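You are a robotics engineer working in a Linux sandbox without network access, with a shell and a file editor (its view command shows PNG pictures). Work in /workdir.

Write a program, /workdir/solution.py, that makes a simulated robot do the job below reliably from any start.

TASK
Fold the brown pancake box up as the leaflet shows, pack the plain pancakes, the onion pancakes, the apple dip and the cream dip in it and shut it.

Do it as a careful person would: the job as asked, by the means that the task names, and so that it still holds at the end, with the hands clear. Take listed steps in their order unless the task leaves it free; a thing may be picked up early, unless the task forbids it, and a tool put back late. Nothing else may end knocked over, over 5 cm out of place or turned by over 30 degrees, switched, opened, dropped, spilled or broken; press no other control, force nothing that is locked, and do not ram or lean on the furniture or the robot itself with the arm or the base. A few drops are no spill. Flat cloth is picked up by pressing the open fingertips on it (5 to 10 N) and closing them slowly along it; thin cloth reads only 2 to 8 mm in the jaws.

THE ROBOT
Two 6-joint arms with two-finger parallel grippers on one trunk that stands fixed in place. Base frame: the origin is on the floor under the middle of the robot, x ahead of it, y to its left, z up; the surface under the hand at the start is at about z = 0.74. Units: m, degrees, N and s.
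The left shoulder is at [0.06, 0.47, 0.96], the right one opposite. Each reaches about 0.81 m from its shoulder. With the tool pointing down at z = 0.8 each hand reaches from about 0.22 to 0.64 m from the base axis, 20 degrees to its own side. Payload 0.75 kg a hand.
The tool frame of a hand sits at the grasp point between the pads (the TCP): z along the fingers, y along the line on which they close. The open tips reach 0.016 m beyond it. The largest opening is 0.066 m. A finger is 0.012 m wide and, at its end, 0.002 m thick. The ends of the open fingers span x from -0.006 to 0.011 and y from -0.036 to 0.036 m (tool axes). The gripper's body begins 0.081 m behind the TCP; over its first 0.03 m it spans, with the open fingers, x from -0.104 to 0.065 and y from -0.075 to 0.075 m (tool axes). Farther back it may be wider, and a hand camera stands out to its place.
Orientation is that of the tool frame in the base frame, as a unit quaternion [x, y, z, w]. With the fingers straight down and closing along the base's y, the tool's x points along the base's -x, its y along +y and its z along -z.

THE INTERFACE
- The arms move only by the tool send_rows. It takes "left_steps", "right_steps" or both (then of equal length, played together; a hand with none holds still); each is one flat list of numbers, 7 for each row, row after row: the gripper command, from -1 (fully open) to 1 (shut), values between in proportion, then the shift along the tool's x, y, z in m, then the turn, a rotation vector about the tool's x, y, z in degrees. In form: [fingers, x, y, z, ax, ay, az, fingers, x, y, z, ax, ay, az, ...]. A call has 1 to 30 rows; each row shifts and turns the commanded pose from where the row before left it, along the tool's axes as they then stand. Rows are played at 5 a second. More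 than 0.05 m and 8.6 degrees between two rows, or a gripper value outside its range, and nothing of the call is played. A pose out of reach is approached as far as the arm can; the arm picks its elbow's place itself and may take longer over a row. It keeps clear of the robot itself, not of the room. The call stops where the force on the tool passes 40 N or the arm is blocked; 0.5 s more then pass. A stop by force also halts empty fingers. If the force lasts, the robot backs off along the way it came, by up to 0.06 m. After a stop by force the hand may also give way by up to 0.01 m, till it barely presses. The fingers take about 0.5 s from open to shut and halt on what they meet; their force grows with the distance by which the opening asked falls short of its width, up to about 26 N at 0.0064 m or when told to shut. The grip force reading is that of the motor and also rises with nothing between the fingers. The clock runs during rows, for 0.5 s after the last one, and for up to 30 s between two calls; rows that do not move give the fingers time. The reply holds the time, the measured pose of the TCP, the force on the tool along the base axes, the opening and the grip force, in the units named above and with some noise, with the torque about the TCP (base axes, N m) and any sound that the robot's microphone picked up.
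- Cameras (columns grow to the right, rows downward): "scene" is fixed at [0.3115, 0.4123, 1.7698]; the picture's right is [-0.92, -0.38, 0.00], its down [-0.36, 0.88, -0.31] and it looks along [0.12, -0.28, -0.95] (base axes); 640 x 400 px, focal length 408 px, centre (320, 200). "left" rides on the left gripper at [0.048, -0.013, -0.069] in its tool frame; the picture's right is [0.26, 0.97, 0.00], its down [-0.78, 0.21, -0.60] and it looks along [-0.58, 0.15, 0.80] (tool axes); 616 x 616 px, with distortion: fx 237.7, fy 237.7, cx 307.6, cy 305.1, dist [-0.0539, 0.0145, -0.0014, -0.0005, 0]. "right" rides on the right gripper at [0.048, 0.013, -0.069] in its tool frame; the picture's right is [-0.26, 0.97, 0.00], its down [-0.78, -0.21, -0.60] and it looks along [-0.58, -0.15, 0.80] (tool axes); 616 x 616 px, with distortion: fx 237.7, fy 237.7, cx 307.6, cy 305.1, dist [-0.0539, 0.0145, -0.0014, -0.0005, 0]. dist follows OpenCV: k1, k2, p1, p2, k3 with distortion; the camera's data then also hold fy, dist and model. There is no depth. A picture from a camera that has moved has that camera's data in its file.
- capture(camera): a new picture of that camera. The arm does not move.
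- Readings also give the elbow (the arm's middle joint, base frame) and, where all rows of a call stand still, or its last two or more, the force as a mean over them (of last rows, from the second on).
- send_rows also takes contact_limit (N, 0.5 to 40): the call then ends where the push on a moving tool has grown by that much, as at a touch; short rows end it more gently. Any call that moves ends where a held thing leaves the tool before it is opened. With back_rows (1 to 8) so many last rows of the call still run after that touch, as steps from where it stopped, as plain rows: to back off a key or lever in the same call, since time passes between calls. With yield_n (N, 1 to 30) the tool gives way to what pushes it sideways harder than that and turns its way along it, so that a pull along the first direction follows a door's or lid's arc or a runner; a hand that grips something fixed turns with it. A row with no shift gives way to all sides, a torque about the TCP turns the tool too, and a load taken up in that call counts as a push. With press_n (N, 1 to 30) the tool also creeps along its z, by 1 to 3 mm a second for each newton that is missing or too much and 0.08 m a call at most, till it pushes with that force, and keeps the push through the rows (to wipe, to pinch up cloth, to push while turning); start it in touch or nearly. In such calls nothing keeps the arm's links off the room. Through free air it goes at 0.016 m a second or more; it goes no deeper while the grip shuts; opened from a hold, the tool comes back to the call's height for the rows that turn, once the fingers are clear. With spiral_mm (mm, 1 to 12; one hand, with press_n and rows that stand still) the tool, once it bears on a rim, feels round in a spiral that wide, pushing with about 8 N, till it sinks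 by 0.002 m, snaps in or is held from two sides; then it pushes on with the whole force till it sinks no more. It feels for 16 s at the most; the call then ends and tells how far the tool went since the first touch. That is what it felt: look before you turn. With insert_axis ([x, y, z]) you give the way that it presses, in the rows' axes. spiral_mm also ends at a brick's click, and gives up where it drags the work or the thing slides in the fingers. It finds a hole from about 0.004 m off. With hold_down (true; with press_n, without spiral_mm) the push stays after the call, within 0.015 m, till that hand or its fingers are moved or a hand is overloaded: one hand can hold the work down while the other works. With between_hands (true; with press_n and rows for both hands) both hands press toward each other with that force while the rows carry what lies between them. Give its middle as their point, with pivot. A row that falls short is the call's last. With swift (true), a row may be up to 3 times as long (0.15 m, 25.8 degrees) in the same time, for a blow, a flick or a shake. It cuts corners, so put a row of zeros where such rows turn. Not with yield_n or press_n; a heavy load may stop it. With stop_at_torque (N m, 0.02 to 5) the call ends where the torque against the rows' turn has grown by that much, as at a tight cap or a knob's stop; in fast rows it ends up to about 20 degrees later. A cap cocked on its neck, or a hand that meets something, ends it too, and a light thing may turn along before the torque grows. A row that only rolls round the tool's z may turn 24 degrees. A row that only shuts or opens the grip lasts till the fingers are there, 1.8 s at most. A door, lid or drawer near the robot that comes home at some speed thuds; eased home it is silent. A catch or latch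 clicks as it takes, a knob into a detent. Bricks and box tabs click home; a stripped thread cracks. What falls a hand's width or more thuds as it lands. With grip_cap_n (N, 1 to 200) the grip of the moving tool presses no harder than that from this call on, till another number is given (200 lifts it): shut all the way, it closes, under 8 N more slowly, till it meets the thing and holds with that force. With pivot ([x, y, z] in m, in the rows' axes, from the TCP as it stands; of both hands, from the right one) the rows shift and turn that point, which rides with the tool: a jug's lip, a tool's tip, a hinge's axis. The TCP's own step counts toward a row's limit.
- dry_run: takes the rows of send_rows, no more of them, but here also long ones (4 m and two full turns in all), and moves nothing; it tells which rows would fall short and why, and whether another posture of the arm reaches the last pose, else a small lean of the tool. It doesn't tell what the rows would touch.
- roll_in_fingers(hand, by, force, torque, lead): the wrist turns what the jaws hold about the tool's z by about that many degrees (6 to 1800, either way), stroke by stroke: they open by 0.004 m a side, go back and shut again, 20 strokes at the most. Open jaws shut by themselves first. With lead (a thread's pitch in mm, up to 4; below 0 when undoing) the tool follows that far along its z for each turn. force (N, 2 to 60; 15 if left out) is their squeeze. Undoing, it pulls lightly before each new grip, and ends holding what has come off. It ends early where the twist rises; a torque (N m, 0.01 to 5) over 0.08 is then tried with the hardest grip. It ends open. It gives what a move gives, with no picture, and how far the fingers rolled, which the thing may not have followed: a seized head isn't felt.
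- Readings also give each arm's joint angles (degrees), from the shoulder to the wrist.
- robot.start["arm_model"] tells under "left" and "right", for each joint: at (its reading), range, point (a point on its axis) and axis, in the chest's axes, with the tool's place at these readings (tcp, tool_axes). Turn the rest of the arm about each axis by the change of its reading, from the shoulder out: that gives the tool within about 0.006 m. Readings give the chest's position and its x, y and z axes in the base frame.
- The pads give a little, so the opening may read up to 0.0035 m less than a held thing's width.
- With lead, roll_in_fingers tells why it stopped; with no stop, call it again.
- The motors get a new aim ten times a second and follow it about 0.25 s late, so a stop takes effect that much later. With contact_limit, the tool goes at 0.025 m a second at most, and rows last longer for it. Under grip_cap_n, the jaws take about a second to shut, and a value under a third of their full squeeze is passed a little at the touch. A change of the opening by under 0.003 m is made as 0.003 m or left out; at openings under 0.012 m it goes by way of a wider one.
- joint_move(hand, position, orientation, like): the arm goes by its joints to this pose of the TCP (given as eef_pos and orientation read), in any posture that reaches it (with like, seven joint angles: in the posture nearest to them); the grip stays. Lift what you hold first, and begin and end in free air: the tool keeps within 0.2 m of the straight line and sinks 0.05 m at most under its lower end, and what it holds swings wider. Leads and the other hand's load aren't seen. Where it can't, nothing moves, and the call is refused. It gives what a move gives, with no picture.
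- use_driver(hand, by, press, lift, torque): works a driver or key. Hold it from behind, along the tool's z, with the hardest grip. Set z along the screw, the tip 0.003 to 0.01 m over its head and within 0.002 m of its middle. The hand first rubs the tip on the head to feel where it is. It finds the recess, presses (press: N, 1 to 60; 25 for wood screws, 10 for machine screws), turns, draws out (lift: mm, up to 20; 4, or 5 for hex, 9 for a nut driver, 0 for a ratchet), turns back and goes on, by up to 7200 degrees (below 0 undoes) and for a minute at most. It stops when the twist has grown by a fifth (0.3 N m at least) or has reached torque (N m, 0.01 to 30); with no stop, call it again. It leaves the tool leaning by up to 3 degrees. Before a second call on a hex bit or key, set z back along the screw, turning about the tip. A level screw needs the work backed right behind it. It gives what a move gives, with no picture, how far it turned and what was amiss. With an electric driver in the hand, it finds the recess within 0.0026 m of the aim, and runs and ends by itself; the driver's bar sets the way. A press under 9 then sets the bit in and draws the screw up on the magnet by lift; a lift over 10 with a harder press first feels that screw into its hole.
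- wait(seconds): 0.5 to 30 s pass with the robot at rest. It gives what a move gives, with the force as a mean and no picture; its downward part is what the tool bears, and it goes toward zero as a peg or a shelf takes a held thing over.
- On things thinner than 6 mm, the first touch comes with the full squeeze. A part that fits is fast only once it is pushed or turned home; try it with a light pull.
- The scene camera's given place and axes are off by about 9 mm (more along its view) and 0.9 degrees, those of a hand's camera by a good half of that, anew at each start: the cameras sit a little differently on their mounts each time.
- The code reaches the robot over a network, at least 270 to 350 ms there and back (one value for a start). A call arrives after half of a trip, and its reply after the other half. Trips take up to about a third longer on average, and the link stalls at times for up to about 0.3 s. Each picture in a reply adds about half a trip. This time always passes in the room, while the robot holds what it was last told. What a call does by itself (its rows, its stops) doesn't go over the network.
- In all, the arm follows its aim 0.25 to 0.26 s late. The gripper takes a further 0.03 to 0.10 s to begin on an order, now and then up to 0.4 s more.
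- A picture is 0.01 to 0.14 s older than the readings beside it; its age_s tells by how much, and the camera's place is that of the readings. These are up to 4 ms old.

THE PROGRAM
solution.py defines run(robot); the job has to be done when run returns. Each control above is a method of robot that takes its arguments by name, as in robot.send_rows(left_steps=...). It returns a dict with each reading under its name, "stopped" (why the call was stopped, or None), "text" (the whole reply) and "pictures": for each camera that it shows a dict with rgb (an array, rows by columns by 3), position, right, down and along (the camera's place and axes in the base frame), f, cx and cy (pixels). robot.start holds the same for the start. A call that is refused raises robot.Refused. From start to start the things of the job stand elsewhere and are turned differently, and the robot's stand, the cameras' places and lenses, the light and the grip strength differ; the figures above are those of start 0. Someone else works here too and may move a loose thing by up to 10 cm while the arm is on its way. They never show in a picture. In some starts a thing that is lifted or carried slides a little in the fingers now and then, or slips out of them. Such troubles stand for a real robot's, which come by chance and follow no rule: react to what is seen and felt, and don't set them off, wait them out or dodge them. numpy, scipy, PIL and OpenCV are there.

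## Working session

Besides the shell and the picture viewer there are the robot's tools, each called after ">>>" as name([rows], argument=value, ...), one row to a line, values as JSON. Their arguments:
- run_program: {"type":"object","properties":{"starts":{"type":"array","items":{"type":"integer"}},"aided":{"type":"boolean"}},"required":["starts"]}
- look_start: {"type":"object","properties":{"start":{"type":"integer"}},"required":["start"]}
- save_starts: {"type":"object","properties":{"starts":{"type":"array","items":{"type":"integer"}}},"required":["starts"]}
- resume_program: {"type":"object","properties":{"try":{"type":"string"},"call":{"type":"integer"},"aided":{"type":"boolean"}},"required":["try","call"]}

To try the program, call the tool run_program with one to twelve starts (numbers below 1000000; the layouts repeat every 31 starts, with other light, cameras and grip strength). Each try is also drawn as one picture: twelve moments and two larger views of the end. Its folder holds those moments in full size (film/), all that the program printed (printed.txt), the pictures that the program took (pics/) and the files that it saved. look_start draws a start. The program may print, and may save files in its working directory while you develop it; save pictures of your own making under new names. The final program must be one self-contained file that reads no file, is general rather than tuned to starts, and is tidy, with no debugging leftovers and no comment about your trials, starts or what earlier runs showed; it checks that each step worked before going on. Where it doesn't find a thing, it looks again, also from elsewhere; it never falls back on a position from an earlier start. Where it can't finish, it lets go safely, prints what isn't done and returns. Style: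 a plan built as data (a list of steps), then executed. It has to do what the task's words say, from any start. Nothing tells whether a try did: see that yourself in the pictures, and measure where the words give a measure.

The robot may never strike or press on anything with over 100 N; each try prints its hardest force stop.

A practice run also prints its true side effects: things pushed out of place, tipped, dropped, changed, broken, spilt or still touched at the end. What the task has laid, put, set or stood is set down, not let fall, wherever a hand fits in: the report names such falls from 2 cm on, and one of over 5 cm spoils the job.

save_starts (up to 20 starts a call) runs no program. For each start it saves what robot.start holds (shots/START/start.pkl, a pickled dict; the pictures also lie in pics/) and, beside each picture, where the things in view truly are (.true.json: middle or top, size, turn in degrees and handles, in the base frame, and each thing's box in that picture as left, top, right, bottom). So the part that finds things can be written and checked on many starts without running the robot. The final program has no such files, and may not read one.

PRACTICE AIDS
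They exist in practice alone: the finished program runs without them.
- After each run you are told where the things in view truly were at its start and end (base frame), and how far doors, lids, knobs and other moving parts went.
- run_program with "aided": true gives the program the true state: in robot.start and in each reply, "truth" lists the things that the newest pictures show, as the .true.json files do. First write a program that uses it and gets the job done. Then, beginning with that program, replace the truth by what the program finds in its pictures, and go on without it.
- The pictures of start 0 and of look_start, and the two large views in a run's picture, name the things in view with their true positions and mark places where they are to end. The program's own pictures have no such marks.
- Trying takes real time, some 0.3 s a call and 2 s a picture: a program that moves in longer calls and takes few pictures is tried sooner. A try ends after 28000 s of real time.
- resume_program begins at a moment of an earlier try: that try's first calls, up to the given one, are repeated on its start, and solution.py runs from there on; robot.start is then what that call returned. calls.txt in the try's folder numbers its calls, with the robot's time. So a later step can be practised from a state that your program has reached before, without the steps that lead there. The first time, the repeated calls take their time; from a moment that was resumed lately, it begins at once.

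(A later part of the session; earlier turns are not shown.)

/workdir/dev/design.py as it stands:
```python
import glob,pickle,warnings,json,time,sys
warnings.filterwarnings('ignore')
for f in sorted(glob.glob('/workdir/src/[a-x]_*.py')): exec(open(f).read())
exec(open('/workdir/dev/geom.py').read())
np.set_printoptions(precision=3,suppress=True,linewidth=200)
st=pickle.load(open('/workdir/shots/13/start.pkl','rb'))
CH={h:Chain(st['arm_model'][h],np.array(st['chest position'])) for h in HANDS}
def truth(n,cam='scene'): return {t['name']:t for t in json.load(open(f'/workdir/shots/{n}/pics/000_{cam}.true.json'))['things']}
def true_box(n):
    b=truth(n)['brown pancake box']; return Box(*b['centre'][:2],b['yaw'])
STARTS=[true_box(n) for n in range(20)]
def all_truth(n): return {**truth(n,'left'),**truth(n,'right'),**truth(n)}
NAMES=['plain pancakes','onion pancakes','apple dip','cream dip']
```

```bash
cd /workdir; cat src/g_pack.py src/h_lid.py src/i_plan.py; cat dev/mock.py dev/stubs.py ex/part.py ex/r.py dev/flags.sh; ls runs | tail -8
```

```text
# ---------------------------------------------------------------- packing

COUNTER = Box(0.42, 0.205, -86)  # where the box is filled and shut
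HANDOVER = np.array([0.285, 0.12, TABLE])  # where the right hand leaves a tub for the left one
PLACES = {"plain pancakes": (-35, 35), "onion pancakes": (35, 35), "apple dip": (-35, -29), "cream dip": (35, -29)}
TRAY_LOOKS = [(0.42, -0.14), (0.31, -0.14), (0.52, -0.17), (0.40, -0.28), (0.36, -0.02)]
TRAY_FLOOR = 4
SOFT_GRIP = 4


def tub_grasp(foot, axes, gap=FULL_GAP):
    return Pose(foot + UP * 0.018, axes, gap, PAD)


class Packer(Folder):
    def look_for(self, name):
        """Look over the tray and round it until a tub shows."""
        for x, y in TRAY_LOOKS:
            if name not in self.tubs:
                self.right.travel(Pose([x, y, 0.96], pointing(10, 85, -90), FULL_GAP), rest=2)
                self.tubs.update(find_tubs(self.right.look(), np.array([x, y, TABLE + TRAY_FLOOR * MM]), 200))
                print("tubs", self.tubs)  # dev
        require(name in self.tubs, f"the {name} is not to be found")
        return self.tubs.pop(name)

    def pick(self, arm, name, foot, axes_at):
        """Come down on a tub, looking again on the way, and take it softly by its sides."""
        arm.travel(tub_grasp(foot, axes_at(foot)).backed(90), rest=2)
        for height in (90, 40):
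            for _ in range(3):
                arm.move(tub_grasp(foot, axes_at(foot)).backed(height), step=14, rest=2)
                found = find_tubs(arm.look(), foot, 120)
                require(name in found, f"the {name} is no longer there")
                foot, shift = found[name], np.linalg.norm(found[name] - foot)
                print("spot", name, height, foot, round(shift / MM))  # dev
                if shift < 12 * MM:
                    break
        arm.move(tub_grasp(foot, axes_at(foot)), step=6, rest=1)
        say("around", arm)
        arm.grip(0, rows=5, cap=SOFT_GRIP)
        say("gripped", arm)
        require(arm.opening > 40, f"the {name} was missed")

    def put(self, arm, name, foot, axes, height, *via):
        """Carry a tub at this height and set it down."""
        grasp = tub_grasp(foot, axes, 0)
        up = arm.goal.but(shift=UP * (TABLE + (height + 18) * MM - arm.goal.place[2]))
        above = grasp.but(shift=UP * (up.place[2] - grasp.place[2]))
        arm.move(up, step=10)
        require(arm.opening > 40, f"the {name} slipped from the fingers")
        arm.move(*[up.but(place=above.place + shift) for shift in via], above, step=18, rest=1)
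        say("above", arm)
        require(arm.opening > 40, f"the {name} slipped from the fingers")
        arm.move(grasp.but(shift=UP * 0.006), step=9)
        arm.move(grasp.but(shift=-UP * 0.001), step=2.5, rest=1)
        say("down", arm)
        arm.grip(61.5)
        arm.move(arm.goal.backed(90), step=12, rest=1)
        say("off", arm)

    def bring(self, name):
        """The right hand fetches a tub and leaves it before the box."""
        arm, foot = self.right, self.look_for(name)
        dip = ramp(np.linalg.norm(foot[:2] - arm.chain.points[0, :2]), [0.50, 0.62, 0.70], [76, 70, 55])

        def axes_at(foot):
            x, y = foot[:2] - arm.chain.points[0, :2]
            return pointing(np.degrees(np.arctan2(y, x)) - ramp(foot[0], [0.36, 0.44], [0, 1]) * ramp(foot[1], [-0.08, 0], [0, 25]),
                            dip, -90)

        self.pick(arm, name, foot, axes_at)
        self.put(arm, name, HANDOVER, axes_at(HANDOVER), 42, flat(0, -120))
        arm.travel(REST["right"])

    def stow(self, name):
        """The left hand sets a tub into the box."""
        arm, (x, y) = self.left, PLACES[name]
        axes = self.box.pointing(0, 90, 0, 25 * (y > 0))
        self.pick(arm, name, HANDOVER, lambda foot: turn(UP, 60) @ axes)
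        self.put(arm, name, self.box.at(x, y, CARD), axes, 74)
        found = find_tubs(arm.look(), self.box.at(0, 0, CARD), 100)
        print("in box", {n: self.box.local(p)[:2] for n, p in found.items()})  # dev
        arm.travel(Pose(self.box.at(-120, -60, 150), self.box.pointing(0, 90, 0), FULL_GAP))
        require(name in found, f"the {name} does not show in the box")


# ---------------------------------------------------------------- the lid

class Closer(Packer):
    def bend_tuck(self, most=125):
        """Take the lid's end flap by its faces and bend it over."""
        arm = self.left
        grasp = Pose(flat(-62, 297, CARD / 2), pointing(-40, 0), 0, PAD)
        around = self.box.carry("tuck", grasp.but(gap=36))
        arm.travel(around.backed(60).but(shift=self.box.axes @ flat(0, -20)))
        arm.move(around.backed(60), around, step=12)
        arm.grip(0)
        say("gripped")
        self.lead("tuck", grasp, self.box.but({"tuck": most}))
        say("bent")
        self.lead("tuck", grasp, self.box.but({"tuck": 75}))
        say("eased")
        arm.grip(24)
        arm.move(arm.goal.backed(60), step=12)
        say("off")

    def swing_wing(self, most=166):
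        wing, arm = "left wing", self.worker

        def pushing(folds, forces):
            def pose_at(box):
                fold = box.folds[wing]
                force = ramp(fold, folds, forces)
                box = box.but({"lid": box.folds["lid"] + 1.2 * force * cos(fold)})
                return Pose(box.on(wing, -132, 181, 0), box.pointing(ramp(fold, [100, 160], [16, 23]), 18, 90), 50, fingertip(-1, 50),
                            box.placing(wing)[0][:, 2] * force)
            return pose_at

        over, back = pushing([0, 12, 40], [0, 7, 6]), pushing([92, most], [0, 6])
        behind = over(self.box.but({wing: -25}))
        arm.travel(behind.backed(70).but(shift=self.box.axes @ flat(-20, -50)))
        arm.move(behind.backed(70).but(shift=self.box.axes @ flat(0, 20)), behind, step=14)
        say("behind", arm)
        for a, b in zip([-25, 15, 30, 50, 90, 130], [15, 30, 50, 90, 130, most]):
            self.stroke(wing, over, a, b, step=4)
            say(f"swung {b}", arm)
        self.stroke(wing, back, most, 78, step=4)
        say("eased", arm)
        self.box = self.box.but({wing: 92})
        self.retreat(70)

    def on_lid(self, box, dip, gap, force):
        """The far finger's tip on the lid, with the near one over the end flap."""
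        return Pose(box.on("lid", -20, TUCK_CREASE - 35, 0), box.pointing(90, dip), gap, fingertip(1, gap), -UP * force)

    def astride(self, box):
        """One fingertip on the lid and the other on its end flap."""
        fold = box.folds["lid"]
        inset = ramp(fold, [66, 76], [35, 24])
        x, y, z = box.local(box.on("lid", -20, TUCK_CREASE - 35, 0)) - box.local(box.on("tuck", -20, TUCK_CREASE + inset, 0))
        return self.on_lid(box, np.degrees(np.arctan2(y, z)), np.hypot(y, z), ramp(fold, [40, 50], [0, 3]))

    def lower_lid(self):
        """Push the lid half shut, so that its wings enter the box."""
        def pushing(folds, forces):
            def pose_at(box):
                push = box.placing("lid")[0][:, 2] * ramp(box.folds["lid"], folds, forces)
                return Pose(box.on("lid", -20, TUCK_CREASE - 24, -2), box.pointing(90, 90), 0, push=push)
            return pose_at

        over, back = pushing([-3, 10, 30], [0, 4, 3]), pushing([38, 68], [0, 3])
        start = over(self.box.but({"lid": -10}))
        self.left.travel(Pose(self.box.at(-170, 0, 240), start.axes, 0))
        self.left.move(Pose(self.box.at(-80, 50, 245), start.axes, 0), start.but(shift=UP * 0.05), start, step=16)
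        say("behind")
        self.stroke("lid", over, -10, 22, step=2)
        say("broken")
        self.stroke("lid", over, 22, 50, step=2)
        say("lowered")
        self.stroke("lid", over, 50, 68, step=2)
        say("far")
        self.stroke("lid", back, 68, 32, step=2)
        say("eased")
        self.box = self.box.but({"lid": 40, "tuck": 68})
        self.left.move(self.left.goal.backed(60), step=12)

    def tuck_in(self):
        start = self.astride(self.box)
        around = Pose(start.tcp, start.axes, FULL_GAP, np.zeros(3))
        self.left.move(around.backed(60), around, step=10)
        states = [self.box.but({"lid": lid, "tuck": tuck}) for lid, tuck in [(48, 80), (52, 95), (56, 110), (64, 110), (70, 108), (76, 101)]]
        for box in states:
            self.steer([(b, self.astride(b)) for b in self.box.toward(box, degrees=3)])
            say("astride")
        self.box = self.box.but({"lid": 80, "tuck": 95})
        self.left.move(self.on_lid(self.box, 80, FULL_GAP, 6), step=4)
        say("freed")
        self.steer([(b, self.on_lid(b, 85, FULL_GAP, 6)) for b in self.box.toward(self.box.but({"lid": 89, "tuck": 90}), degrees=2)])
        say("down")
        self.left.move(self.left.goal.but(push=-UP * 16), rest=2)
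        say("pushed")
        self.left.move(self.left.goal.backed(50), step=8)
        say("off")

    def change_ends(self):
        """Let the hands change roles: the one that held the box works at its own end, and the other holds."""
        self.unhold()
        self.right.travel(REST["right"])
        self.box = self.box.mirrored()


# ---------------------------------------------------------------- the plan

class Step:
    """A part of the job: what it is called, what is done, and the folds that pictures have to show afterwards."""

    def __init__(self, what, action, *values, shows=None):
        self.what, self.action, self.values, self.shows = what, action, values, shows


def end_steps(end):
    """The ears and the double wall of the end that lies at the left hand."""
    return [
        Step(f"swing in the {end} back ear", Closer.swing_ear, "back"),
        Step(f"swing in the {end} front ear", Closer.swing_ear, "front", shows={}),
        Step(f"square the {end} back ear", Closer.square_ear, "back"),
        Step(f"square the {end} front ear", Closer.square_ear, "front"),
    ]


def wall_steps(end):
    return [
        Step(f"raise the {end} outer wall", Closer.raise_side),
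        Step(f"roll the {end} inner wall down", Closer.roll_side),
        Step(f"press the {end} tabs home", Closer.press_side),
    ]


PLAN = [
    Step("find the flat box", Closer.find_box),
    Step("lift the left back ear", Closer.pinch_up, "left back ear", (-EAR_EDGE, 94), 0, -1, 60, 6),
    Step("raise the back wall", Closer.raise_back_wall, shows={"back wall": (35, 95)}),
    Step("lift the front wall", Closer.pinch_up, "front wall", (55, -WALL_EDGE), 90, 1, 65, 10, 46, shows={"front wall": (10, 50)}),
    Step("raise the front wall", Closer.push_wall, "front wall", 135, shows={"front wall": (50, 100)}),
    Step("crease the front wall", Closer.crease_wall, "front wall"),
    Step("lift the left inner wall", Closer.pinch_up, "left inner", (-237.7, -32), 0, -1, 65, 9, shows={"left inner": (5, 50)}),
    Step("crease the back wall", Closer.crease_wall, "back wall"),
    *end_steps("left"),
    Step("stand the long walls upright", Closer.stand_walls),
    *wall_steps("left"),
    Step("turn the box round", Closer.turn_box, TURNED, shows={"left back ear": (-60, 30), "left front ear": (-60, 30)}),
    Step("hold the box", Closer.hold, "wall"),
    Step("lift the right inner wall", Closer.pinch_up, "left inner", (-237.7, -32), 0, 1, 65, 9, shows={"left inner": (5, 50)}),
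    *end_steps("right"),
    *wall_steps("right"),
    Step("turn the box back", Closer.turn_box, COUNTER, shows={}),
    *[step for name in PLACES for step in (Step(f"fetch the {name}", Closer.bring, name), Step(f"pack the {name}", Closer.stow, name))],
    Step("look at the box", Closer.inspect),
    Step("hold the box", Closer.hold, "wall"),
    Step("bend the lid's end flap", Closer.bend_tuck),
    Step("bend the lid's left wing", Closer.swing_wing),
    Step("change hands", Closer.change_ends, shows={}),
    Step("hold the box", Closer.hold, "wall"),
    Step("bend the lid's right wing", Closer.swing_wing),
    Step("change hands", Closer.change_ends, shows={}),
    Step("hold the box", Closer.hold, "rim"),
    Step("lower the lid", Closer.lower_lid),
    Step("shut the lid", Closer.tuck_in),
    Step("let go", Closer.unhold, shows={"lid": (85, 95)}),
]


def perform(job, step):
    step.action(job, *step.values)
    if step.shows is not None:
        job.inspect(*step.shows)
        for panel, (least, most) in step.shows.items():
            require(least <= job.box.folds[panel] <= most, f"the {panel} stands at {job.box.folds[panel]:.0f} degrees")
# mock.py exp.py start | run mark : kinematic dry run with clearance checks (perception stubbed)
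import sys,io,contextlib,os
ARGS=sys.argv[1:]
exec(open('/workdir/dev/load.py').read())
class Refused(Exception): pass
class Mock:
    Refused=Refused
    def __init__(s,start):
        s.start=start; s.st={k:v for k,v in start.items() if k!='truth'}; s.st['text']=''; s.ch={h:Chain(start['arm_model'][h],np.array(start['chest position'])) for h in HANDS}
        s.cmd={h:(np.array(s.st[h+'_eef_pos']),Rotation.from_quat(s.st[h+'_orientation']).as_matrix()) for h in HANDS}
        s.q={h:np.array(s.st[h+'_joint angles'])[MOVING_JOINTS] for h in HANDS}
    def put(s,h,p,R,like=None):
        q,m=s.ch[h].solve(p,R,s.q[h] if like is None else like)
        if m>0.002: print('MOCK: out of reach',h,p,m,q.round(0))
        if like is None and np.abs(q-s.q[h]).max()>22: print('MOCK: joint jump',h,s.q[h].round(0),q.round(0))
        s.q[h]=q; s.cmd[h]=(p,R); a=getattr(J,h); qq=a.q_goal if like is None else q; p,R=s.ch[h].pose(qq)
        s.st[h+'_eef_pos']=list(p); s.st[h+'_orientation']=list(Rotation.from_matrix(R).as_quat()); s.st[h+'_joint angles']=list(np.insert(qq,2,0))
    def send_rows(s,**kw):
        for h in s.ch:
            if h+'_steps' in kw:
                rows=np.reshape(kw[h+'_steps'],(-1,7)); assert len(rows)<=30
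                for r in rows:
                    assert np.linalg.norm(r[1:4])<=0.05 and np.linalg.norm(r[4:])<=8.6,r
                    p,R=s.cmd[h]; s.put(h,p+R@r[1:4],R@from_rotvec(r[4:])); s.st[h+'_opening']=max((1-r[0])*0.033,0.0022)
        s.st['clock']+=0.8+0.2*len(rows); return dict(s.st)
    def joint_move(s,hand,position,orientation,like=None):
        s.put(hand,np.array(position),Rotation.from_quat(orientation).as_matrix(),np.array(like)[MOVING_JOINTS]); return dict(s.st)
    def capture(s,camera): return dict(stopped=None,pictures=s.start['pictures'])
    def wait(s,seconds): return dict(s.st)
from scipy.spatial import cKDTree
LIM=float(os.environ.get('LIM',8)); WAY=None
def check(arm,items):
    worst={}; Q=[]; other=J.right if arm is J.left else J.left; O=cKDTree(arm_cloud(other.chain,other.name,other.q_goal,other.goal.gap)[0])
    for k,(box,gap,q) in enumerate(items):
        Q.append(q); W,tag=arm_cloud(arm.chain,arm.name,q,gap); c={}
        if box is not None:
            for n in PANELS:
                d=panel_dist(box,n,W)
                if not TRAVEL: d[tag=='tip']=99
                i=d.argmin(); c[n]=(d[i],tag[i])
            c.update({k_:v for k_,v in clear(arm.chain,arm.name,q,gap,box,PANELS).items() if k_ not in PANELS})
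        d=O.query(W)[0]; c['arm']=(d.min()/MM-15,tag[d.argmin()])
        for n,v in c.items():
            if v[0]<worst.get(n,(LIM,))[0]: worst[n]=(*v,k)
    Q=np.array(Q); L=arm.chain.limits; m=min((Q-L[:,0]).min(),(L[:,1]-Q).min()); q5=np.abs(Q[:,4]).min()
    txt=' '.join(f'{n}:{v[0]:.0f}({v[1]}@{v[2]}/{len(items)})' for n,v in worst.items())+(f' LIMIT {m:.0f} {Q[np.minimum(Q-L[:,0],L[:,1]-Q).min(1).argmin()].round(0)}' if m<8 else '')+(f' Q5 {q5:.0f}' if q5<20 else '')+(f' ELBOW {Q[:,2].min():.0f}' if Q[:,2].min()<35 else '')
    if txt:
        import traceback; fr=[f for f in traceback.extract_stack() if f.filename=='<string>' and f.name not in ('play','move','travel','steer','lead','check','play2','travel2','steer2','grip','<module>','main')]
        print('  !',arm.name[0],'/'.join(f'{f.name}:{f.lineno}' for f in fr[-2:]),txt)
_play=Arm.play; _steer=Folder.steer
def play2(self,track,**kw):
    if WAY is None: items=[(J.box,p.gap,q) for p,q in track]
    else:
        items=[]; k=0
        for p,q in track:
            items.append((WAY[min(k,len(WAY)-1)][0],p.gap,q))
            if k<len(WAY) and np.allclose(p.tcp,WAY[k][1].tcp,atol=1e-6) and np.allclose(p.axes,WAY[k][1].axes,atol=1e-6): k+=1
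    if items: check(self,items)
    return _play(self,track,**kw)
def steer2(self,way,*a,**kw):
    global WAY
    WAY=way
    try: return _steer(self,way,*a,**kw)
    finally: WAY=None
TRAVEL=False; _travel=Arm.travel
def travel2(*a,**k):
    global TRAVEL
    TRAVEL=True
    try: return _travel(*a,**k)
    finally: TRAVEL=False
Arm.travel=travel2; Arm.play=play2; Folder.steer=steer2
exec(open('/workdir/dev/stubs.py').read())
def say(label,arm=None):
    if os.environ.get('V'): a=arm or J.left; print(label,a.q.round(0),J.box.local(a.point()).round(0))
def mark(name,what=''): print('==',name,what,'calls',J.robot.n,'t %.0f'%J.robot.clock)
exec(open(ARGS[0]).read())
if len(ARGS)==3 and '_' in ARGS[1]:
    job,L=load(ARGS[1],ARGS[2]); n=NOW=int(ARGS[1].split('start')[1])%31; s0=pickle.load(open(f'/workdir/shots/{n}/start.pkl','rb')); m=Mock(s0); R_=Logged(m,0); J=job; J.robot=R_
    for h in HANDS:
        a=getattr(J,h); a.robot=R_; m.q[h]=a.q.copy(); m.put(h,*a.aim)
    todo=[None]
else: todo=ARGS[1:]
for n in todo:
    if n is not None:
        n=NOW=int(n); print('start',n); R_=Logged(Mock(pickle.load(open(f'/workdir/shots/{n}/start.pkl','rb'))),0); J=TOP()(R_); J.box=STARTS[n]
        for h in HANDS: getattr(J,h).anchor(REST[h])
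    try: main(J)
    except Trouble as e:
        import traceback; print('TROUBLE',e,[f'{f.name}:{f.lineno}' for f in traceback.extract_tb(e.__traceback__)][2:])
    mark('end')
Job.locate=lambda *a,**k: True
PLAN[0].action=lambda s: None
Arm.look=lambda s: None
_req=require
def require(c,why):
    if not c and not re.search('slipped|missed|stands at|click',why): raise Trouble(why)
def find_tubs(v,near,half):
    if half==200:
        T=all_truth(NOW); return {k:np.array([*T[k]['centre'][:2],0.744]) for k in NAMES if k in T}
    return {k:near for k in NAMES}
def main(j):
    import os
    for i in range(int(os.environ.get('N',17))):
        mark(f'{i}',PLAN[i].what); perform(j,PLAN[i])
def main(j):
    j.box=j.box.but({'back wall':84,'front wall':84})
    j.inspect()
    for i in range(12,13): mark(f'{i}',PLAN[i].what); perform(j,PLAN[i])
#!/bin/bash
# flags.sh ex N starts... : only the serious mock flags
ex=$1; export N=$2; shift 2
for s in "$@"; do (LIM=20 python3 dev/mock.py $ex $s | sed -E 's/(left|right|front|back|table|lid|tuck|floor|arm)[a-z ]*:([4-9]|1[0-9]|20)\([^)]*\) ?//g' | grep -E '\(|LIMIT|MOCK|TROUBLE|Q5' | grep -E '^  !|MOCK|TROUBLE' | cut -c1-200 | sed "s/^/$s/") & done; wait
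052_start13
053_start13
054_start2
055_start2
056_start2
057_start2
058_start2
059_start2
```

```bash
cd /workdir; ls runs/059_start2; sed -n '/== 35/,$p' runs/059_start2/printed.txt | cut -c1-200; cat dev/load.py | head -80
```

```text
calls.txt
film
film.png
log.pkl
marks.pkl
pics
printed.txt
solution.py
== 35 look at the box #464 t=1197 d(-1,-6,-0) bw=90 fw=89 lbe=90 lfe=90 liw=86 low=90 lwt=94
  fit [-0.1 -0.2 -0. ] [0.2 0.2 0.1] 142 clash 0.00
#469 looked l(-200,-19,124) e(-0.1,1.4,3.6) F(1,3,4) op65.9 | d(-1,-6,-0) bw=90 fw=89 lbe=90 lfe=90 liw=86 low=90 lwt=94
== 36 hold the box #469 t=1209 d(-1,-6,-0) bw=90 fw=89 lbe=90 lfe=90 liw=86 low=90 lwt=94
#472 hold r(84,-10,60) e(-2.0,1.4,-3.1) F(-4,3,19) op0.0 | d(-1,-6,-0) bw=90 fw=89 lwt=94 rbe=90 rfe=90 riw=86 row=90 rwt=93
== 37 bend the lid's end flap #472 t=1218 d(-1,-6,-0) bw=90 fw=89 lwt=94 rbe=90 rfe=90 riw=86 row=90 rwt=93
#475 gripped l(-63,70,232) e(-1.3,-0.9,2.5) F(-1,2,5) op1.7 | d(-1,-6,-0) bw~90 fw=90 rbe=90 rfe=90 riw=84 row=90 rwt=95
#477 bent l(-64,45,181) e(-1.7,-0.3,-0.3) F(-3,-6,7) op1.9 | d(0,-6,-0) bw~89 fw=90 rbe=90 rfe=90 riw=84 row=90 rwt=95 tf=123
#478 eased l(-63,41,208) e(-1.3,0.7,1.1) F(-0,-3,-2) op1.7 | d(0,-6,-0) bw~89 fw=90 rbe=90 rfe=90 riw=84 row=90 rwt=95 tf=75
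#480 off l(-108,5,219) e(0.4,1.2,2.0) F(3,7,-6) op23.8 | d(0,-6,-0) bw=89 fw=90 rbe=90 rfe=90 riw=84 row=90 rwt=95 tf=65
== 38 bend the lid's left wing #480 t=1239 d(0,-6,-0) bw=89 fw=90 rbe=90 rfe=90 riw=84 row=90 rwt=95 tf=65
#482 behind l(-126,90,116) e(1.6,2.6,2.7) F(-1,2,5) op49.8 | d(0,-6,-0) bw~89 fw~89 lbe=90 low=90 lwt=94 rbe=90 rfe=90 riw=84 row=90 rwt=95
#483 swung 15 l(-129,51,112) e(2.5,-2.8,-0.3) F(-2,8,-7) op50.3 | d(0,-6,-0) bw~91 fw~89 lbe=90 llw=18 low=90 lwt=94 rbe=90 rfe=90 riw=84 row=90 rwt=95
#484 swung 30 l(-125,42,111) e(2.6,-3.4,-0.7) F(-5,9,-9) op50.2 | d(0,-7,-0) bw~91 fw~89 lbe=90 liw=86 llw=32 low=90 lwt=94 rbe=90 rfe=90 riw=84 row=90 rwt=95
#485 swung 50 l(-116,33,111) e(2.8,-3.4,-0.5) F(-4,10,-10) op50.2 | d(0,-7,-0) bw~91 fw~89 lbe=90 liw=86 llw=52 low=90 lwt=94 rbe=90 rfe=90 riw=84 row=90 rwt=95
#486 swung 90 l(-89,27,115) e(5.3,-3.5,1.6) F(-3,3,-9) op50.0 | d(0,-7,-0) bw~91 fw~89 lfe=90 liw=86 llw=98 low=90 lwt=94 rbe=90 rfe=90 riw=84 row=90 rwt=95
#487 swung 130 l(-67,44,120) e(1.0,1.6,3.8) F(-3,-6,2) op49.8 | d(0,-7,-0) bw~89 fw~89 lbe=90 liw=86 llw=134 low=90 lwt=94 rbe=90 rfe=90 riw=84 row=90 rwt=95
#488 swung 166 l(-57,68,118) e(-2.2,3.1,3.1) F(-2,-9,5) op49.6 | d(0,-7,-0) bw~88 fw~89 lbe=90 liw=86 llw=166 lwt=94 l=-7 rbe=90 rfe=90 riw=84 row=90 rwt=95
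#489 eased l(-101,32,115) e(1.2,0.6,1.5) F(1,-6,5) op49.8 | d(0,-7,-0) bw~89 fw~89 lbe=90 liw=86 llw=88 low=90 lwt=94 rbe=90 rfe=90 riw=84 row=90 rwt=95
== 39 change hands #490 t=1268 d(0,-7,-0) bw=89 fw=90 llw=88 lwt=94 rbe=90 rfe=90 riw=84 row=90 rwt=95
  fit [-0.2 -0.3  0.3] [0.2 0.1 0.2] 187 clash 0.00
#497 looked l(199,-15,121) e(-1.0,4.0,0.8) F(-1,3,3) op65.7 | d(-0,-7,-0) bw=89 fw=90 lbe=90 lfe=90 liw=86 llw=88 low=90 lwt=94 tf=64
== 40 hold the box #497 t=1281 d(-0,-7,-0) bw=89 fw=90 lbe=90 lfe=90 liw=86 llw=88 low=90 lwt=94 tf=64
#500 hold l(86,-9,62) e(0.2,1.6,-0.5) F(-3,1,19) op0.0 | d(-0,-7,-0) bw=89 fw=90 lbe=90 lfe=90 liw=86 llw=88 low=90 lwt=94 tf=64
== 41 bend the lid's right wing #500 t=1288 d(-0,-7,-0) bw=89 fw=90 lbe=90 lfe=90 liw=86 llw=88 low=90 lwt=94 tf=64
#502 behind r(-125,85,111) e(2.4,-3.2,-2.7) F(-9,-10,4) op49.8 | d(-0,-7,-0) bw~89 fw~89 lbe=90 lfe=90 liw=86 llw=88 low=90 lwt=95 rbe=90 row=90 rwt=95
#503 swung 15 r(-125,48,108) e(6.1,-6.4,-4.4) F(7,15,-9) op50.3 | d(-1,-11,-2) bw~91 fw~89 lbe=90 lfe=90 liw=86 llw=88 low=90 lwt=95 rbe=90 rlw=13 row=90 rwt=95
#504 swung 30 r(-122,40,108) e(5.6,-5.4,-2.9) F(5,14,-9) op50.3 | d(-0,-15,-4) bw~91 fw~89 lbe=90 lfe=90 liw=86 llw=88 low=90 lwt=95 rbe=90 rlw=12 row=90 rwt=95
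#505 swung 50 r(-117,37,110) e(2.1,-0.1,-1.4) F(0,7,-7) op50.3 | d(-1,-18,-5) bw~91 fw~89 lbe=90 lfe=90 liw=86 llw=88 low=90 lwt=95 rbe=90 rlw=10 row=90 rwt=95
#506 swung 90 r(-95,36,114) e(-0.7,5.7,0.5) F(-13,-6,4) op50.3 | d(-1,-21,-7) bw~91 fw~89 lbe=90 lfe=90 liw=86 llw=88 low=90 lwt=95 rbe=90 rlw=3 row=90 rwt=95
#507 swung 130 r(-78,57,118) e(-9.5,13.9,1.9) F(-15,-10,6) op49.8 | d(-2,-20,-6) bw~91 fw~89 lbe=90 lfe=90 liw=85 llw=88 low=90 lwt=95 l=2 rbe=90 rlw=2 rwt=95
#508 swung 166 r(-77,96,114) e(-22.8,30.9,-0.0) F(-13,-9,8) op49.8 | d(-4,-16,-4) bw~89 fw~89 lbe=90 lfe=90 liw=85 llw=88 low=90 lwt=95 l=-3 rbe=90 rlw=-6 rwt=95
#509 eased r(-102,35,113) e(0.5,3.6,-0.3) F(12,10,-7) op50.0 | d(-4,-23,-8) bw~91 fw~89 lbe=90 lfe=90 liw=85 llw=88 low=90 lwt=95 rbe=90 rlw=2 row=90 rwt=95
== 42 change hands #510 t=1319 d(-4,-24,-8) bw~91 fw=90 lbe=90 lfe=90 liw=85 llw=88 low=90 lwt=95 row=90 rwt=95
  fit [-17.3   1.   -8. ] [0.2 0.2 0.2] 144 clash 0.02
#517 looked l(-196,-28,124) e(-0.8,2.3,3.7) F(0,0,3) op65.9 | d(-0,-7,-0) bw=91 fw=90 lbe=90 lfe=90 liw=85 llw=88 low=90 lwt=95 tf=64
== 43 hold the box #517 t=1332 d(-0,-7,-0) bw=91 fw=90 lbe=90 lfe=90 liw=85 llw=88 low=90 lwt=95 tf=64
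#520 hold r(98,-15,62) e(-3.2,0.4,-3.7) F(5,-3,23) op0.0 | d(-0,-7,-0) bw=91 fw=90 llw=88 lwt=95 rbe=90 rfe=90 riw=84 row=90 rwt=95
== 44 lower the lid #520 t=1340 d(-0,-7,-0) bw=91 fw=90 llw=88 lwt=95 rbe=90 rfe=90 riw=84 row=90 rwt=95
#522 behind l(-18,94,177) e(1.6,1.4,4.3) F(1,1,4) op0.0 | d(-0,-7,-0) bw~91 fw=90 llw=88 rbe=90 rfe=90 riw=84 row=90 rwt=95 tf=64
#523 broken l(-18,31,169) e(1.5,-1.0,0.9) F(7,14,1) op0.0 | d(-0,-7,-0) bw~91 fw=90 llw=88 l=20 rbe=90 rfe=90 riw=84 row=90 rwt=95 tf=64
#524 lowered l(-19,-6,148) e(0.8,6.0,9.4) F(5,13,6) op0.0 | d(-0,-8,-0) bw~91 fw=90 llw=88 l=42 rbe=90 rfe=90 riw=84 rlw=-35 row=90 rwt=95 tf=64
#525 far l(-20,-29,112) e(0.4,2.2,2.6) F(1,4,7) op0.0 | d(-0,-8,-0) bw~91 fw=90 llw=88 l=64 rbe=90 rfe=90 riw=84 rlw=-50 row=90 rwt=95 tf=64
#526 eased l(-20,14,161) e(0.4,-0.6,0.7) F(-6,-9,-2) op0.0 | d(-0,-8,-0) bw~91 fw=90 llw=88 l=56 rbe=90 rfe=90 riw=84 rlw=-41 row=90 rwt=95 tf=64
== 45 shut the lid #527 t=1368 d(-0,-8,-0) bw=91 fw=90 l=56 rbe=90 rfe=90 riw=84 rlw=-41 row=90 rwt=95 tf=64
#529 astride l(-19,-3,133) e(1.1,0.2,0.8) F(7,12,-2) op54.5 | d(-0,-8,-0) bw~91 fw~89 llw=88 lwt=94 l=56 rbe=90 rfe=90 riw=84 rlw=-41 row=90 rwt=95 tf=64
#530 astride l(-18,-9,129) e(1.6,-1.4,2.0) F(5,5,2) op49.0 | d(-0,-8,-0) bw~91 fw=90 llw=88 l=59 rbe=90 rfe=90 riw=84 rlw=-45 row=90 rwt=95 tf=83
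#531 astride l(-18,-16,122) e(2.0,-3.9,0.6) F(5,3,2) op44.3 | d(-0,-8,-0) bw~88 fw=90 llw=88 l=68 rbe=90 rfe=90 riw=84 rlw=-50 row=90 rwt=95 tf=98
#532 astride l(-18,-22,110) e(2.4,-2.9,-0.0) F(2,-3,8) op44.1 | d(-0,-8,-0) bw~88 fw=90 llw=89 l=75 rbe=90 rfe=90 riw=84 rlw=-57 row=90 rwt=95 tf=99
#533 astride l(-17,-26,102) e(3.2,-2.3,1.2) F(-2,-6,4) op41.2 | d(-0,-8,-0) bw~88 fw=90 llw=89 l=75 rbe=90 rfe=90 riw=84 rlw=-56 row=90 rwt=95 tf=99
#534 astride l(-18,-28,91) e(1.8,-0.9,0.4) F(-3,-5,3) op41.4 | d(-0,-8,-0) bw~89 fw=90 llw=89 l=77 rbe=90 rfe=90 riw=84 rlw=-60 row=90 rwt=95 tf=98
#535 freed l(-21,-26,85) e(-0.8,2.3,1.3) F(-4,-3,4) op65.9 | d(-0,-8,-0) bw~91 fw=90 llw=89 l=78 rbe=90 rfe=90 riw=84 rlw=-62 row=90 rwt=95 tf=98
#536 down l(-21,-29,67) e(-1.3,1.0,-1.2) F(0,0,7) op65.7 | d(-0,-8,-0) bw~91 fw=90 lfe=90 l=89 rbe=90 rfe=90 riw=84 rlw=-69 row=90 rwt=95 tf=91
#537 pushed l(-21,-29,66) e(-1.3,0.8,-2.3) F(-1,-1,11) op65.9 | d(-0,-8,-0) bw~91 fw=90 lfe=90 l=89 rbe=90 rfe=90 riw=84 rlw=-69 row=90 rwt=95 tf=90
#538 off l(-20,-35,118) e(0.3,-0.1,-0.3) F(-0,0,-7) op65.5 | d(-0,-8,-0) bw~91 fw=90 lwt=94 l=89 rbe=90 rfe=90 riw=84 rlw=-69 row=90 rwt=95 tf=91
== 46 let go #538 t=1389 d(-0,-8,-0) bw~91 fw=90 lwt=94 l=89 rbe=90 rfe=90 riw=84 rlw=-69 row=90 rwt=95 tf=91
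  fit [-2.2 15.1 -1.2] [0.1 0.2 0.1] 345 clash 0.00 lid 84+-0
#544 looked l(-184,-20,120) e(1.0,0.7,0.2) F(-1,3,3) op65.5 | d(-1,-4,-0) fw~89 lfe=90 liw=85 llw=89 low=90 lwt=94 rfe=90 riw=84 rlw=-38 row=90 rwt=95
TROUBLE the lid stands at 84 degrees
== end  #544 t=1402 d(-1,-4,-0) fw~89 lfe=90 liw=85 llw=89 low=90 lwt=94 rfe=90 riw=84 rlw=-38 row=90 rwt=95
exec(open('/workdir/dev/design.py').read())
STATE=None; exec(open('/workdir/dev/harness.py').read()); np.set_printoptions(precision=3)
def rundir(r): return glob.glob(f'/workdir/runs/{r}*')[0]
def load(r,m='end'):
    d=rundir(r); return unplain(pickle.load(open(d+'/marks.pkl','rb'))[m][1],None),pickle.load(open(d+'/log.pkl','rb'))
def views(job,log,h):
    out=[]; a=getattr(job,h)
    for i,(n,kw,r) in enumerate(log):
        if h+'_eef_pos' in r: a.read(r); last=r
        if n=='capture' and kw['camera']==h:
            class R_:
                def capture(camera): return r
            a.robot=R_; v=a.look(); v.raw=r['pictures'][h]['rgb']; v.opening=a.opening; v.truth=last.get('truth'); v.call=i; out.append(v)
    return out
```

```bash
cd /workdir; sed -n '1,/== 27/p' runs/059_start2/printed.txt | cut -c1-170 | grep -v '^  fit' | head -120; cat dev/design.py | head -70
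```

```text
== 9 swing in the left front ear #157 t=454 d(-2,-6,0) bw~84 fw~82 lbe=84 lfe=-26 liw=22 rbe=-33 rfe=-26
#159 behind l(-118,-111,33) e(-1.3,-2.1,0.4) F(-1,1,4) op0.0 | d(-2,-6,0) bw~84 fw=82 lbe=84 lfe=-26 liw=22 rbe=-33 rfe=-26
#162 swung l(-57,-49,19) e(-2.4,0.1,-1.1) F(-2,10,-6) op0.0 | d(-2,-6,0) bw=84 fw=83 lbe=84 lfe=162 rbe=-33 rfe=-26
#163 eased l(-120,-26,21) e(-2.1,-1.4,-1.9) F(-1,9,-8) op0.0 | d(-2,-6,0) bw~84 fw=82 lbe=84 lfe=90 liw=22 rbe=-33 rfe=-26
#168 looked l(-201,-22,120) e(-1.5,-1.6,0.0) F(4,-8,2) op65.9 | d(-1,-6,0) bw~84 fw~83 lbe=84 lfe=90 liw=22 rbe=-33 rfe=-26
== 10 square the left back ear #168 t=485 d(-1,-6,0) bw~84 fw~83 lbe=84 lfe=90 liw=22 rbe=-33 rfe=-26
#172 nipped l(-100,17,28) e(0.1,-1.8,-2.2) F(-1,-6,3) op1.7 | d(-1,-6,0) fw~83 bw=84 lbe=90 lfe=90 liw=22 rfe=-26
== 11 square the left front ear #175 t=506 d(-1,-6,0) bw~84 fw~83 lbe=84 lfe=90 liw=22 rbe=-33 rfe=-26
#178 nipped l(-102,-22,30) e(-1.5,-2.2,-0.1) F(2,-3,4) op1.9 | d(-1,-6,0) bw~84 fw=82 lbe=84 lfe=88 liw=22 rbe=-33 rfe=-26
== 12 stand the long walls upright #181 t=517 d(-1,-6,0) bw~84 fw~83 lbe=84 lfe=88 liw=22 rbe=-33 rfe=-26
#183 behind l(54,-102,59) e(-1.1,-2.0,0.2) F(-3,-3,3) op43.9 | d(-1,-6,0) bw=84 fw=82 lfe=88 rbe=-33 rfe=-26
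#184 bent l(53,-70,49) e(-2.4,-3.3,-1.7) F(0,0,-2) op43.9 | d(-1,-6,0) bw=84 fw=89 lbe=84 lfe=88 rbe=-33 rfe=-26
#186 eased l(55,-83,60) e(-0.3,2.0,-1.2) F(8,7,-5) op43.9 | d(-1,-6,0) bw=84 fw=89 lfe=88 rbe=-33 rfe=-26
#191 behind l(-136,127,130) e(-1.1,-1.0,-1.9) F(-4,17,-6) op0.0 | d(-1,-6,0) bw~84 fw~89 lbe=84 liw=22 rbe=-33 rfe=-26
#192 bent l(-136,80,143) e(-0.8,0.5,-1.3) F(-3,14,-5) op0.0 | d(-1,-6,0) bw~89 fw~89 lbe=84 liw=22 rbe=-33 rfe=-26
#194 eased l(-137,110,135) e(-2.0,-3.3,-2.2) F(3,-13,2) op0.0 | d(-1,-6,0) bw~89 fw~89 lbe=84 liw=22 rbe=-33 rfe=-26
#199 looked l(-199,-22,120) e(1.5,-2.6,-0.4) F(4,-8,2) op65.9 | d(-2,-6,0) bw~89 fw~89 lbe=84 lfe=88 liw=22 rbe=-33 rfe=-26
== 13 raise the left outer wall #199 t=559 d(-2,-6,0) bw~89 fw~89 lbe=84 lfe=88 liw=22 rbe=-33 rfe=-26
#203 raised l(-102,-21,107) e(-6.3,-1.0,-0.2) F(-3,2,6) op0.0 | d(0,-6,0) tilt9 bw~88 fw~90 lbe=89 lfe=89 liw=23 low=83 lwt=2 rbe=-33 rfe=-26 row=6 rwt=2
#204 over l(-66,-21,78) e(-3.3,-0.5,1.3) F(-2,-5,8) op0.0 | d(-2,-5,0) bw~88 fw=89 lbe=92 lfe=93 liw=66 low=90 lwt=15 rfe=-26
#205 ironed l(-62,-21,73) e(-2.3,-0.6,1.1) F(1,-2,29) op0.0 | d(-2,-5,0) bw~88 fw=89 lbe=90 lfe=90 liw=33 low=89 lwt=82 rfe=-26
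#206 off l(-121,-23,98) e(-0.9,-3.2,-1.7) F(3,-1,-9) op0.0 | d(-2,-5,0) bw~88 fw~89 lbe=86 lfe=90 liw=33 low=50 lwt=42 rbe=-33 rfe=-26
== 14 roll the left inner wall down #206 t=587 d(-2,-5,0) bw~88 fw~89 lbe=86 lfe=90 liw=33 low=50 lwt=42 rbe=-33 rfe=-26
#209 rolled l(-66,-22,30) e(0.3,-2.4,0.7) F(-4,-6,4) op45.2 | d(-2,-5,0) bw=87 fw=89 lbe=89 lfe=89 liw=60 low=88 lwt=82 rfe=-26
#210 low l(-76,-23,20) e(0.7,-2.5,0.8) F(-2,-5,3) op41.4 | d(-2,-5,0) bw=87 fw=89 lbe=90 lfe=90 liw=64 low=89 lwt=93 rfe=-26
#211 STOP stopped in row 4 (left hand): the held thing left the tool; the commanded pose is now the measured one
#213 closed l(-92,-21,24) e(3.3,-1.0,-0.6) F(-2,-8,4) op20.7 | d(-1,-4,-1) bw~87 fw=89 lbe=90 lfe=90 liw=106 low=90 lwt=69 rbe=-33 rfe=-26
#214 squeezed l(-94,-20,25) e(0.8,0.2,-0.2) F(-3,-6,6) op16.0 | d(-2,-3,-1) bw~87 fw=89 lbe=90 lfe=90 liw=111 low=90 lwt=69 rfe=-26
#216 STOP stopped in row 5 (left hand): the held thing left the tool; the commanded pose is now the measured one
#218 seated l(-101,-18,17) e(-1.3,1.5,0.3) F(-1,2,6) op9.5 | d(-2,-3,-1) bw~87 fw=89 lbe=90 lfe=90 liw=103 low=90 lwt=78 rbe=-33 rfe=-26
#220 off l(-101,-32,114) e(-1.5,-1.2,-0.9) F(-1,-0,-7) op40.5 | d(-2,-3,-1) bw~87 fw~89 lbe=90 lfe=90 liw=102 low=90 lwt=77 rbe=-33 rfe=-26
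== 15 press the left tabs home #220 t=618 d(-2,-3,-1) bw~87 fw~89 lbe=90 lfe=90 liw=102 low=90 lwt=77 rbe=-33 rfe=-26
#224 NOTE heard: click, click
#224 pressed l(-97,-15,66) e(0.9,0.4,1.9) F(1,2,37) op44.5 | d(-2,-3,-1) bw~88 fw=89 lbe=90 lfe=90 liw=90 low=90 lwt=90 rfe=-26
== 16 turn the box round #226 t=632 d(-2,-3,-1) bw~88 fw~89 lfe=90 liw=90 low=90 lwt=90 rbe=-33 rfe=-26
#234 looked l(-197,-31,121) e(-0.0,-2.6,0.6) F(4,-8,1) op65.9 | d(-0,-7,1) bw=88 fw=89 lbe=90 lfe=90 liw=90 low=90 lwt=90
#237 gripped l(-100,-20,35) e(-0.1,-0.1,-1.1) F(-0,-2,3) op8.4 | d(-1,-5,1) bw=88 fw=89 lbe=90 lfe=90 liw=91 low=90 lwt=90 rfe=-26
#240 carried l(-101,-18,43) e(-1.4,2.3,1.1) F(13,12,1) op8.4 | d(0,-11,0) tilt1 bw=88 fw=89 lbe=90 lfe=90 liw=91 low=90 lwt=90
#243 down l(-98,-28,94) e(1.8,2.1,-1.5) F(-1,-0,-6) op30.4 | d(-0,-10,0) bw=88 fw=89 lbe=90 lfe=90 liw=91 low=90 lwt=89
#249 looked l(-201,-25,120) e(-1.2,0.2,-0.2) F(1,-2,3) op65.9 | d(-1,-7,-0) bw=88 fw=89 rbe=-33 rfe=-26
== 17 hold the box #249 t=688 d(-1,-7,-0) bw=88 fw=89 rbe=-33 rfe=-26
#252 hold r(86,-10,60) e(-0.3,1.0,-2.8) F(8,10,24) op0.0 | d(-1,-7,-0) bw=88 fw=89 lbe=90 lfe=90 liw=86 low=90 lwt=95
== 18 lift the right inner wall #252 t=698 d(-1,-7,-0) bw=88 fw=89 lbe=90 lfe=90 liw=86 low=90 lwt=95
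#257 pinched l(-240,-31,-0) e(-2.2,1.3,-0.1) F(-4,3,20) op65.5 | d(-4,-7,-0) bw~88 fw=89 lbe=90 lfe=90 liw=86 low=90 lwt=95 rfe=-26
#258 raised l(-217,-31,52) e(-3.3,1.1,0.9) F(-7,6,19) op60.4 | d(-4,-7,-0) bw~88 fw=89 lbe=90 lfe=90 liw=86 low=90 lwt=95 rfe=-26 riw=51
#259 eased l(-236,-31,30) e(-4.1,1.2,1.0) F(-0,-4,11) op60.4 | d(-4,-7,-0) bw~88 fw=89 lbe=90 lfe=90 liw=86 low=90 lwt=95 rfe=-26 riw=27
#261 off l(-224,-32,106) e(-0.4,0.2,-1.4) F(0,-0,-7) op65.9 | d(-4,-7,-0) bw~88 fw=89 lbe=90 lfe=90 liw=86 low=90 lwt=95 rfe=-26 riw=23
#265 looked l(-197,-21,121) e(0.1,-0.6,0.7) F(0,-1,4) op65.9 | d(-1,-7,-0) bw=88 fw=89 lbe=90 lfe=90 liw=86 low=90 lwt=95 riw=23
== 19 swing in the right back ear #265 t=731 d(-1,-7,-0) bw=88 fw=89 lbe=90 lfe=90 liw=86 low=90 lwt=95 riw=23
#267 behind l(-114,111,37) e(-1.9,3.3,0.9) F(-3,5,5) op0.0 | d(1,-4,-0) bw~88 fw=89 lbe=90 lfe=90 liw=86 low=90 lwt=94 rbe=-29
#270 swung l(-56,46,17) e(-0.9,-0.6,-0.6) F(-4,7,4) op0.0 | d(1,-4,-0) bw=89 fw=89 lbe=90 lfe=90 liw=86 low=90 lwt=94 rbe=164
#271 eased l(-117,22,18) e(1.5,-0.0,0.3) F(2,-8,-7) op0.0 | d(1,-4,-0) bw~89 fw~89 lbe=90 lfe=90 liw=86 low=90 lwt=94 rbe=91 rfe=-26 riw=23
== 20 swing in the right front ear #272 t=759 d(1,-4,-0) bw~89 fw=89 lbe=90 lfe=90 liw=86 low=90 lwt=94 rbe=91 riw=23
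#274 behind l(-117,-106,37) e(-0.3,0.4,1.1) F(-3,8,4) op0.0 | d(1,-4,-0) bw=89 fw=89 lbe=90 lfe=90 liw=86 low=90 lwt=94 rfe=-26
#277 swung l(-55,-45,17) e(0.2,2.0,-0.2) F(-4,7,4) op0.0 | d(1,-4,-0) bw~89 fw=89 lbe=90 lfe=90 liw=86 low=90 lwt=94 rbe=91 rfe=157
#278 eased l(-117,-20,19) e(1.1,1.8,0.9) F(-1,3,-4) op0.0 | d(1,-4,-0) bw~89 fw~89 lbe=90 lfe=90 liw=86 low=90 lwt=94 rbe=91 rfe=86 riw=23
#283 looked l(-203,-16,120) e(-0.7,0.6,0.3) F(0,-2,3) op65.9 | d(-1,-7,-0) bw=89 fw=89 lbe=90 lfe=90 liw=86 low=90 lwt=94 riw=23
== 21 square the right back ear #283 t=790 d(-1,-7,-0) bw=89 fw=89 lbe=90 lfe=90 liw=86 low=90 lwt=94 riw=23
#286 nipped l(-99,20,30) e(1.0,1.3,-0.1) F(-3,2,4) op1.7 | d(-1,-7,-0) bw~90 fw~89 lbe=90 lfe=90 liw=86 low=90 lwt=94 rbe=91 rfe=86
== 22 square the right front ear #289 t=805 d(-1,-7,-0) bw~90 fw=89 lbe=90 lfe=90 liw=86 low=90 lwt=94 rfe=86 riw=23
#292 nipped l(-99,-19,30) e(1.1,0.7,0.4) F(2,-3,6) op1.7 | d(-1,-7,-0) bw~90 fw~89 lbe=90 lfe=90 liw=86 low=90 lwt=94 rbe=91 rfe=91 riw=23
== 23 raise the right outer wall #295 t=816 d(-1,-7,-0) bw=90 fw=89 lbe=90 lfe=90 liw=86 low=90 lwt=94 rfe=86 riw=23
#299 raised l(-97,-20,107) e(-1.0,0.0,-0.1) F(-3,7,5) op0.0 | d(-1,-7,-0) bw~90 fw~89 lbe=90 lfe=90 liw=86 low=90 lwt=94 rfe=88 riw=44 row=73 rwt=10
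#300 over l(-63,-20,80) e(0.0,-0.3,2.9) F(-3,3,8) op0.0 | d(-1,-7,-0) bw~90 fw=89 lbe=90 lfe=90 liw=86 low=90 lwt=94 rbe=91 rfe=90 riw=66 row=90 rwt=14
#301 ironed l(-59,-19,74) e(1.1,0.5,1.9) F(1,4,24) op0.0 | d(-1,-7,-0) bw~90 fw=89 lbe=90 lfe=90 liw=86 low=90 lwt=95 rbe=91 rfe=90 riw=34 row=90 rwt=77
#302 off l(-118,-19,100) e(1.8,0.7,0.4) F(2,-9,-8) op0.0 | d(-1,-7,-0) bw~90 fw~89 lbe=90 lfe=90 liw=86 low=90 lwt=94 rbe=91 rfe=87 riw=34 row=50 rwt=41
== 24 roll the right inner wall down #302 t=840 d(-1,-7,-0) bw~90 fw~89 lbe=90 lfe=90 liw=86 low=90 lwt=94 rbe=91 rfe=87 riw=34 row=50 rwt=41
#305 rolled l(-65,-19,30) e(0.9,1.0,0.6) F(-7,8,4) op45.2 | d(-1,-7,-0) bw~90 fw=89 lbe=90 lfe=90 liw=86 low=90 lwt=94 rbe=91 rfe=90 riw=59 row=88 rwt=82
#306 low l(-75,-17,20) e(2.1,2.9,0.8) F(-5,8,4) op39.5 | d(-1,-7,-0) bw~90 fw=89 lbe=90 lfe=90 liw=86 low=90 lwt=94 rbe=90 rfe=90 riw=64 row=89 rwt=93
#307 STOP stopped in row 4 (left hand): the held thing left the tool; the commanded pose is now the measured one
#309 closed l(-93,-19,26) e(2.5,0.9,1.1) F(2,-1,4) op22.2 | d(-1,-6,-1) bw~90 fw~89 lbe=90 lfe=90 liw=86 low=90 lwt=94 rbe=90 rfe=90 riw=106 row=90 rwt=70
#310 squeezed l(-92,-19,26) e(3.4,1.3,1.3) F(-3,7,6) op15.6 | d(-0,-6,-0) bw~90 fw~89 lbe=90 lfe=90 liw=86 low=90 lwt=94 rbe=90 rfe=90 riw=113 row=90 rwt=67
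#312 STOP stopped in row 4 (left hand): the held thing left the tool; the commanded pose is now the measured one
#314 seated l(-99,-20,16) e(0.6,0.5,-0.8) F(0,-0,6) op9.5 | d(-1,-6,-1) bw~90 fw~89 lbe=90 lfe=90 liw=86 low=90 lwt=94 rbe=90 rfe=90 riw=103 row=90 rwt=77
#316 off l(-102,-28,112) e(-1.6,2.6,-3.4) F(1,-0,-6) op39.5 | d(-0,-6,-1) bw~90 fw~89 lbe=90 lfe=90 liw=86 low=90 lwt=94 rfe=90 riw=102 row=90 rwt=77
== 25 press the right tabs home #316 t=871 d(-0,-6,-1) bw~90 fw~89 lbe=90 lfe=90 liw=86 low=90 lwt=94 rfe=90 riw=102 row=90 rwt=77
#320 NOTE heard: click, click
#320 pressed l(-96,-16,66) e(2.1,-1.2,2.0) F(0,0,34) op43.3 | d(-0,-7,-1) bw~90 fw~89 lbe=90 lfe=90 liw=86 low=90 lwt=94 rbe=90 rfe=90 riw=90 row=90 rwt=90
== 26 turn the box back #322 t=885 d(-0,-7,-1) bw=90 fw=89 lbe=90 lfe=90 liw=86 low=90 lwt=94 rwt=90
#330 looked l(-201,-19,121) e(-0.3,-0.5,0.8) F(1,-2,2) op65.5 | d(-1,-7,-1) bw=90 fw=89 rbe=90 rfe=90 riw=89 row=90 rwt=90
#333 gripped l(-100,-21,35) e(0.0,-0.5,-1.5) F(1,-5,5) op8.4 | d(-1,-7,-1) bw=90 fw=89 lfe=90 liw=86 rbe=90 rfe=90 riw=90 row=90 rwt=90
#336 carried l(-100,-21,42) e(-0.3,-0.6,0.3) F(-12,9,-6) op8.4 | d(-1,-9,0) tilt1 bw=90 fw=89 lfe=90 liw=86 rbe=90 rfe=90 riw=90 row=90 rwt=90
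#339 down l(-100,-31,94) e(0.2,-1.0,-0.8) F(0,1,-6) op30.4 | d(-2,-9,0) bw=90 fw=89 lwt=94 rbe=90 rfe=90 riw=90 row=90 rwt=89
#345 looked l(-199,-18,121) e(-0.5,-1.2,1.3) F(1,1,3) op65.9 | d(-1,-6,-0) bw=90 fw=89 lbe=90 lfe=90 liw=86 low=90 lwt=94 rwt=89
== 27 fetch the plain pancakes #345 t=942 d(-1,-6,-0) bw=90 fw=89 lbe=90 lfe=90 liw=86 low=90 lwt=94 rwt=89
import glob,pickle,warnings,json,time,sys
warnings.filterwarnings('ignore')
for f in sorted(glob.glob('/workdir/src/[a-x]_*.py')): exec(open(f).read())
exec(open('/workdir/dev/geom.py').read())
np.set_printoptions(precision=3,suppress=True,linewidth=200)
st=pickle.load(open('/workdir/shots/13/start.pkl','rb'))
CH={h:Chain(st['arm_model'][h],np.array(st['chest position'])) for h in HANDS}
def truth(n,cam='scene'): return {t['name']:t for t in json.load(open(f'/workdir/shots/{n}/pics/000_{cam}.true.json'))['things']}
def true_box(n):
    b=truth(n)['brown pancake box']; return Box(*b['centre'][:2],b['yaw'])
STARTS=[true_box(n) for n in range(20)]
def all_truth(n): return {**truth(n,'left'),**truth(n,'right'),**truth(n)}
NAMES=['plain pancakes','onion pancakes','apple dip','cream dip']
```

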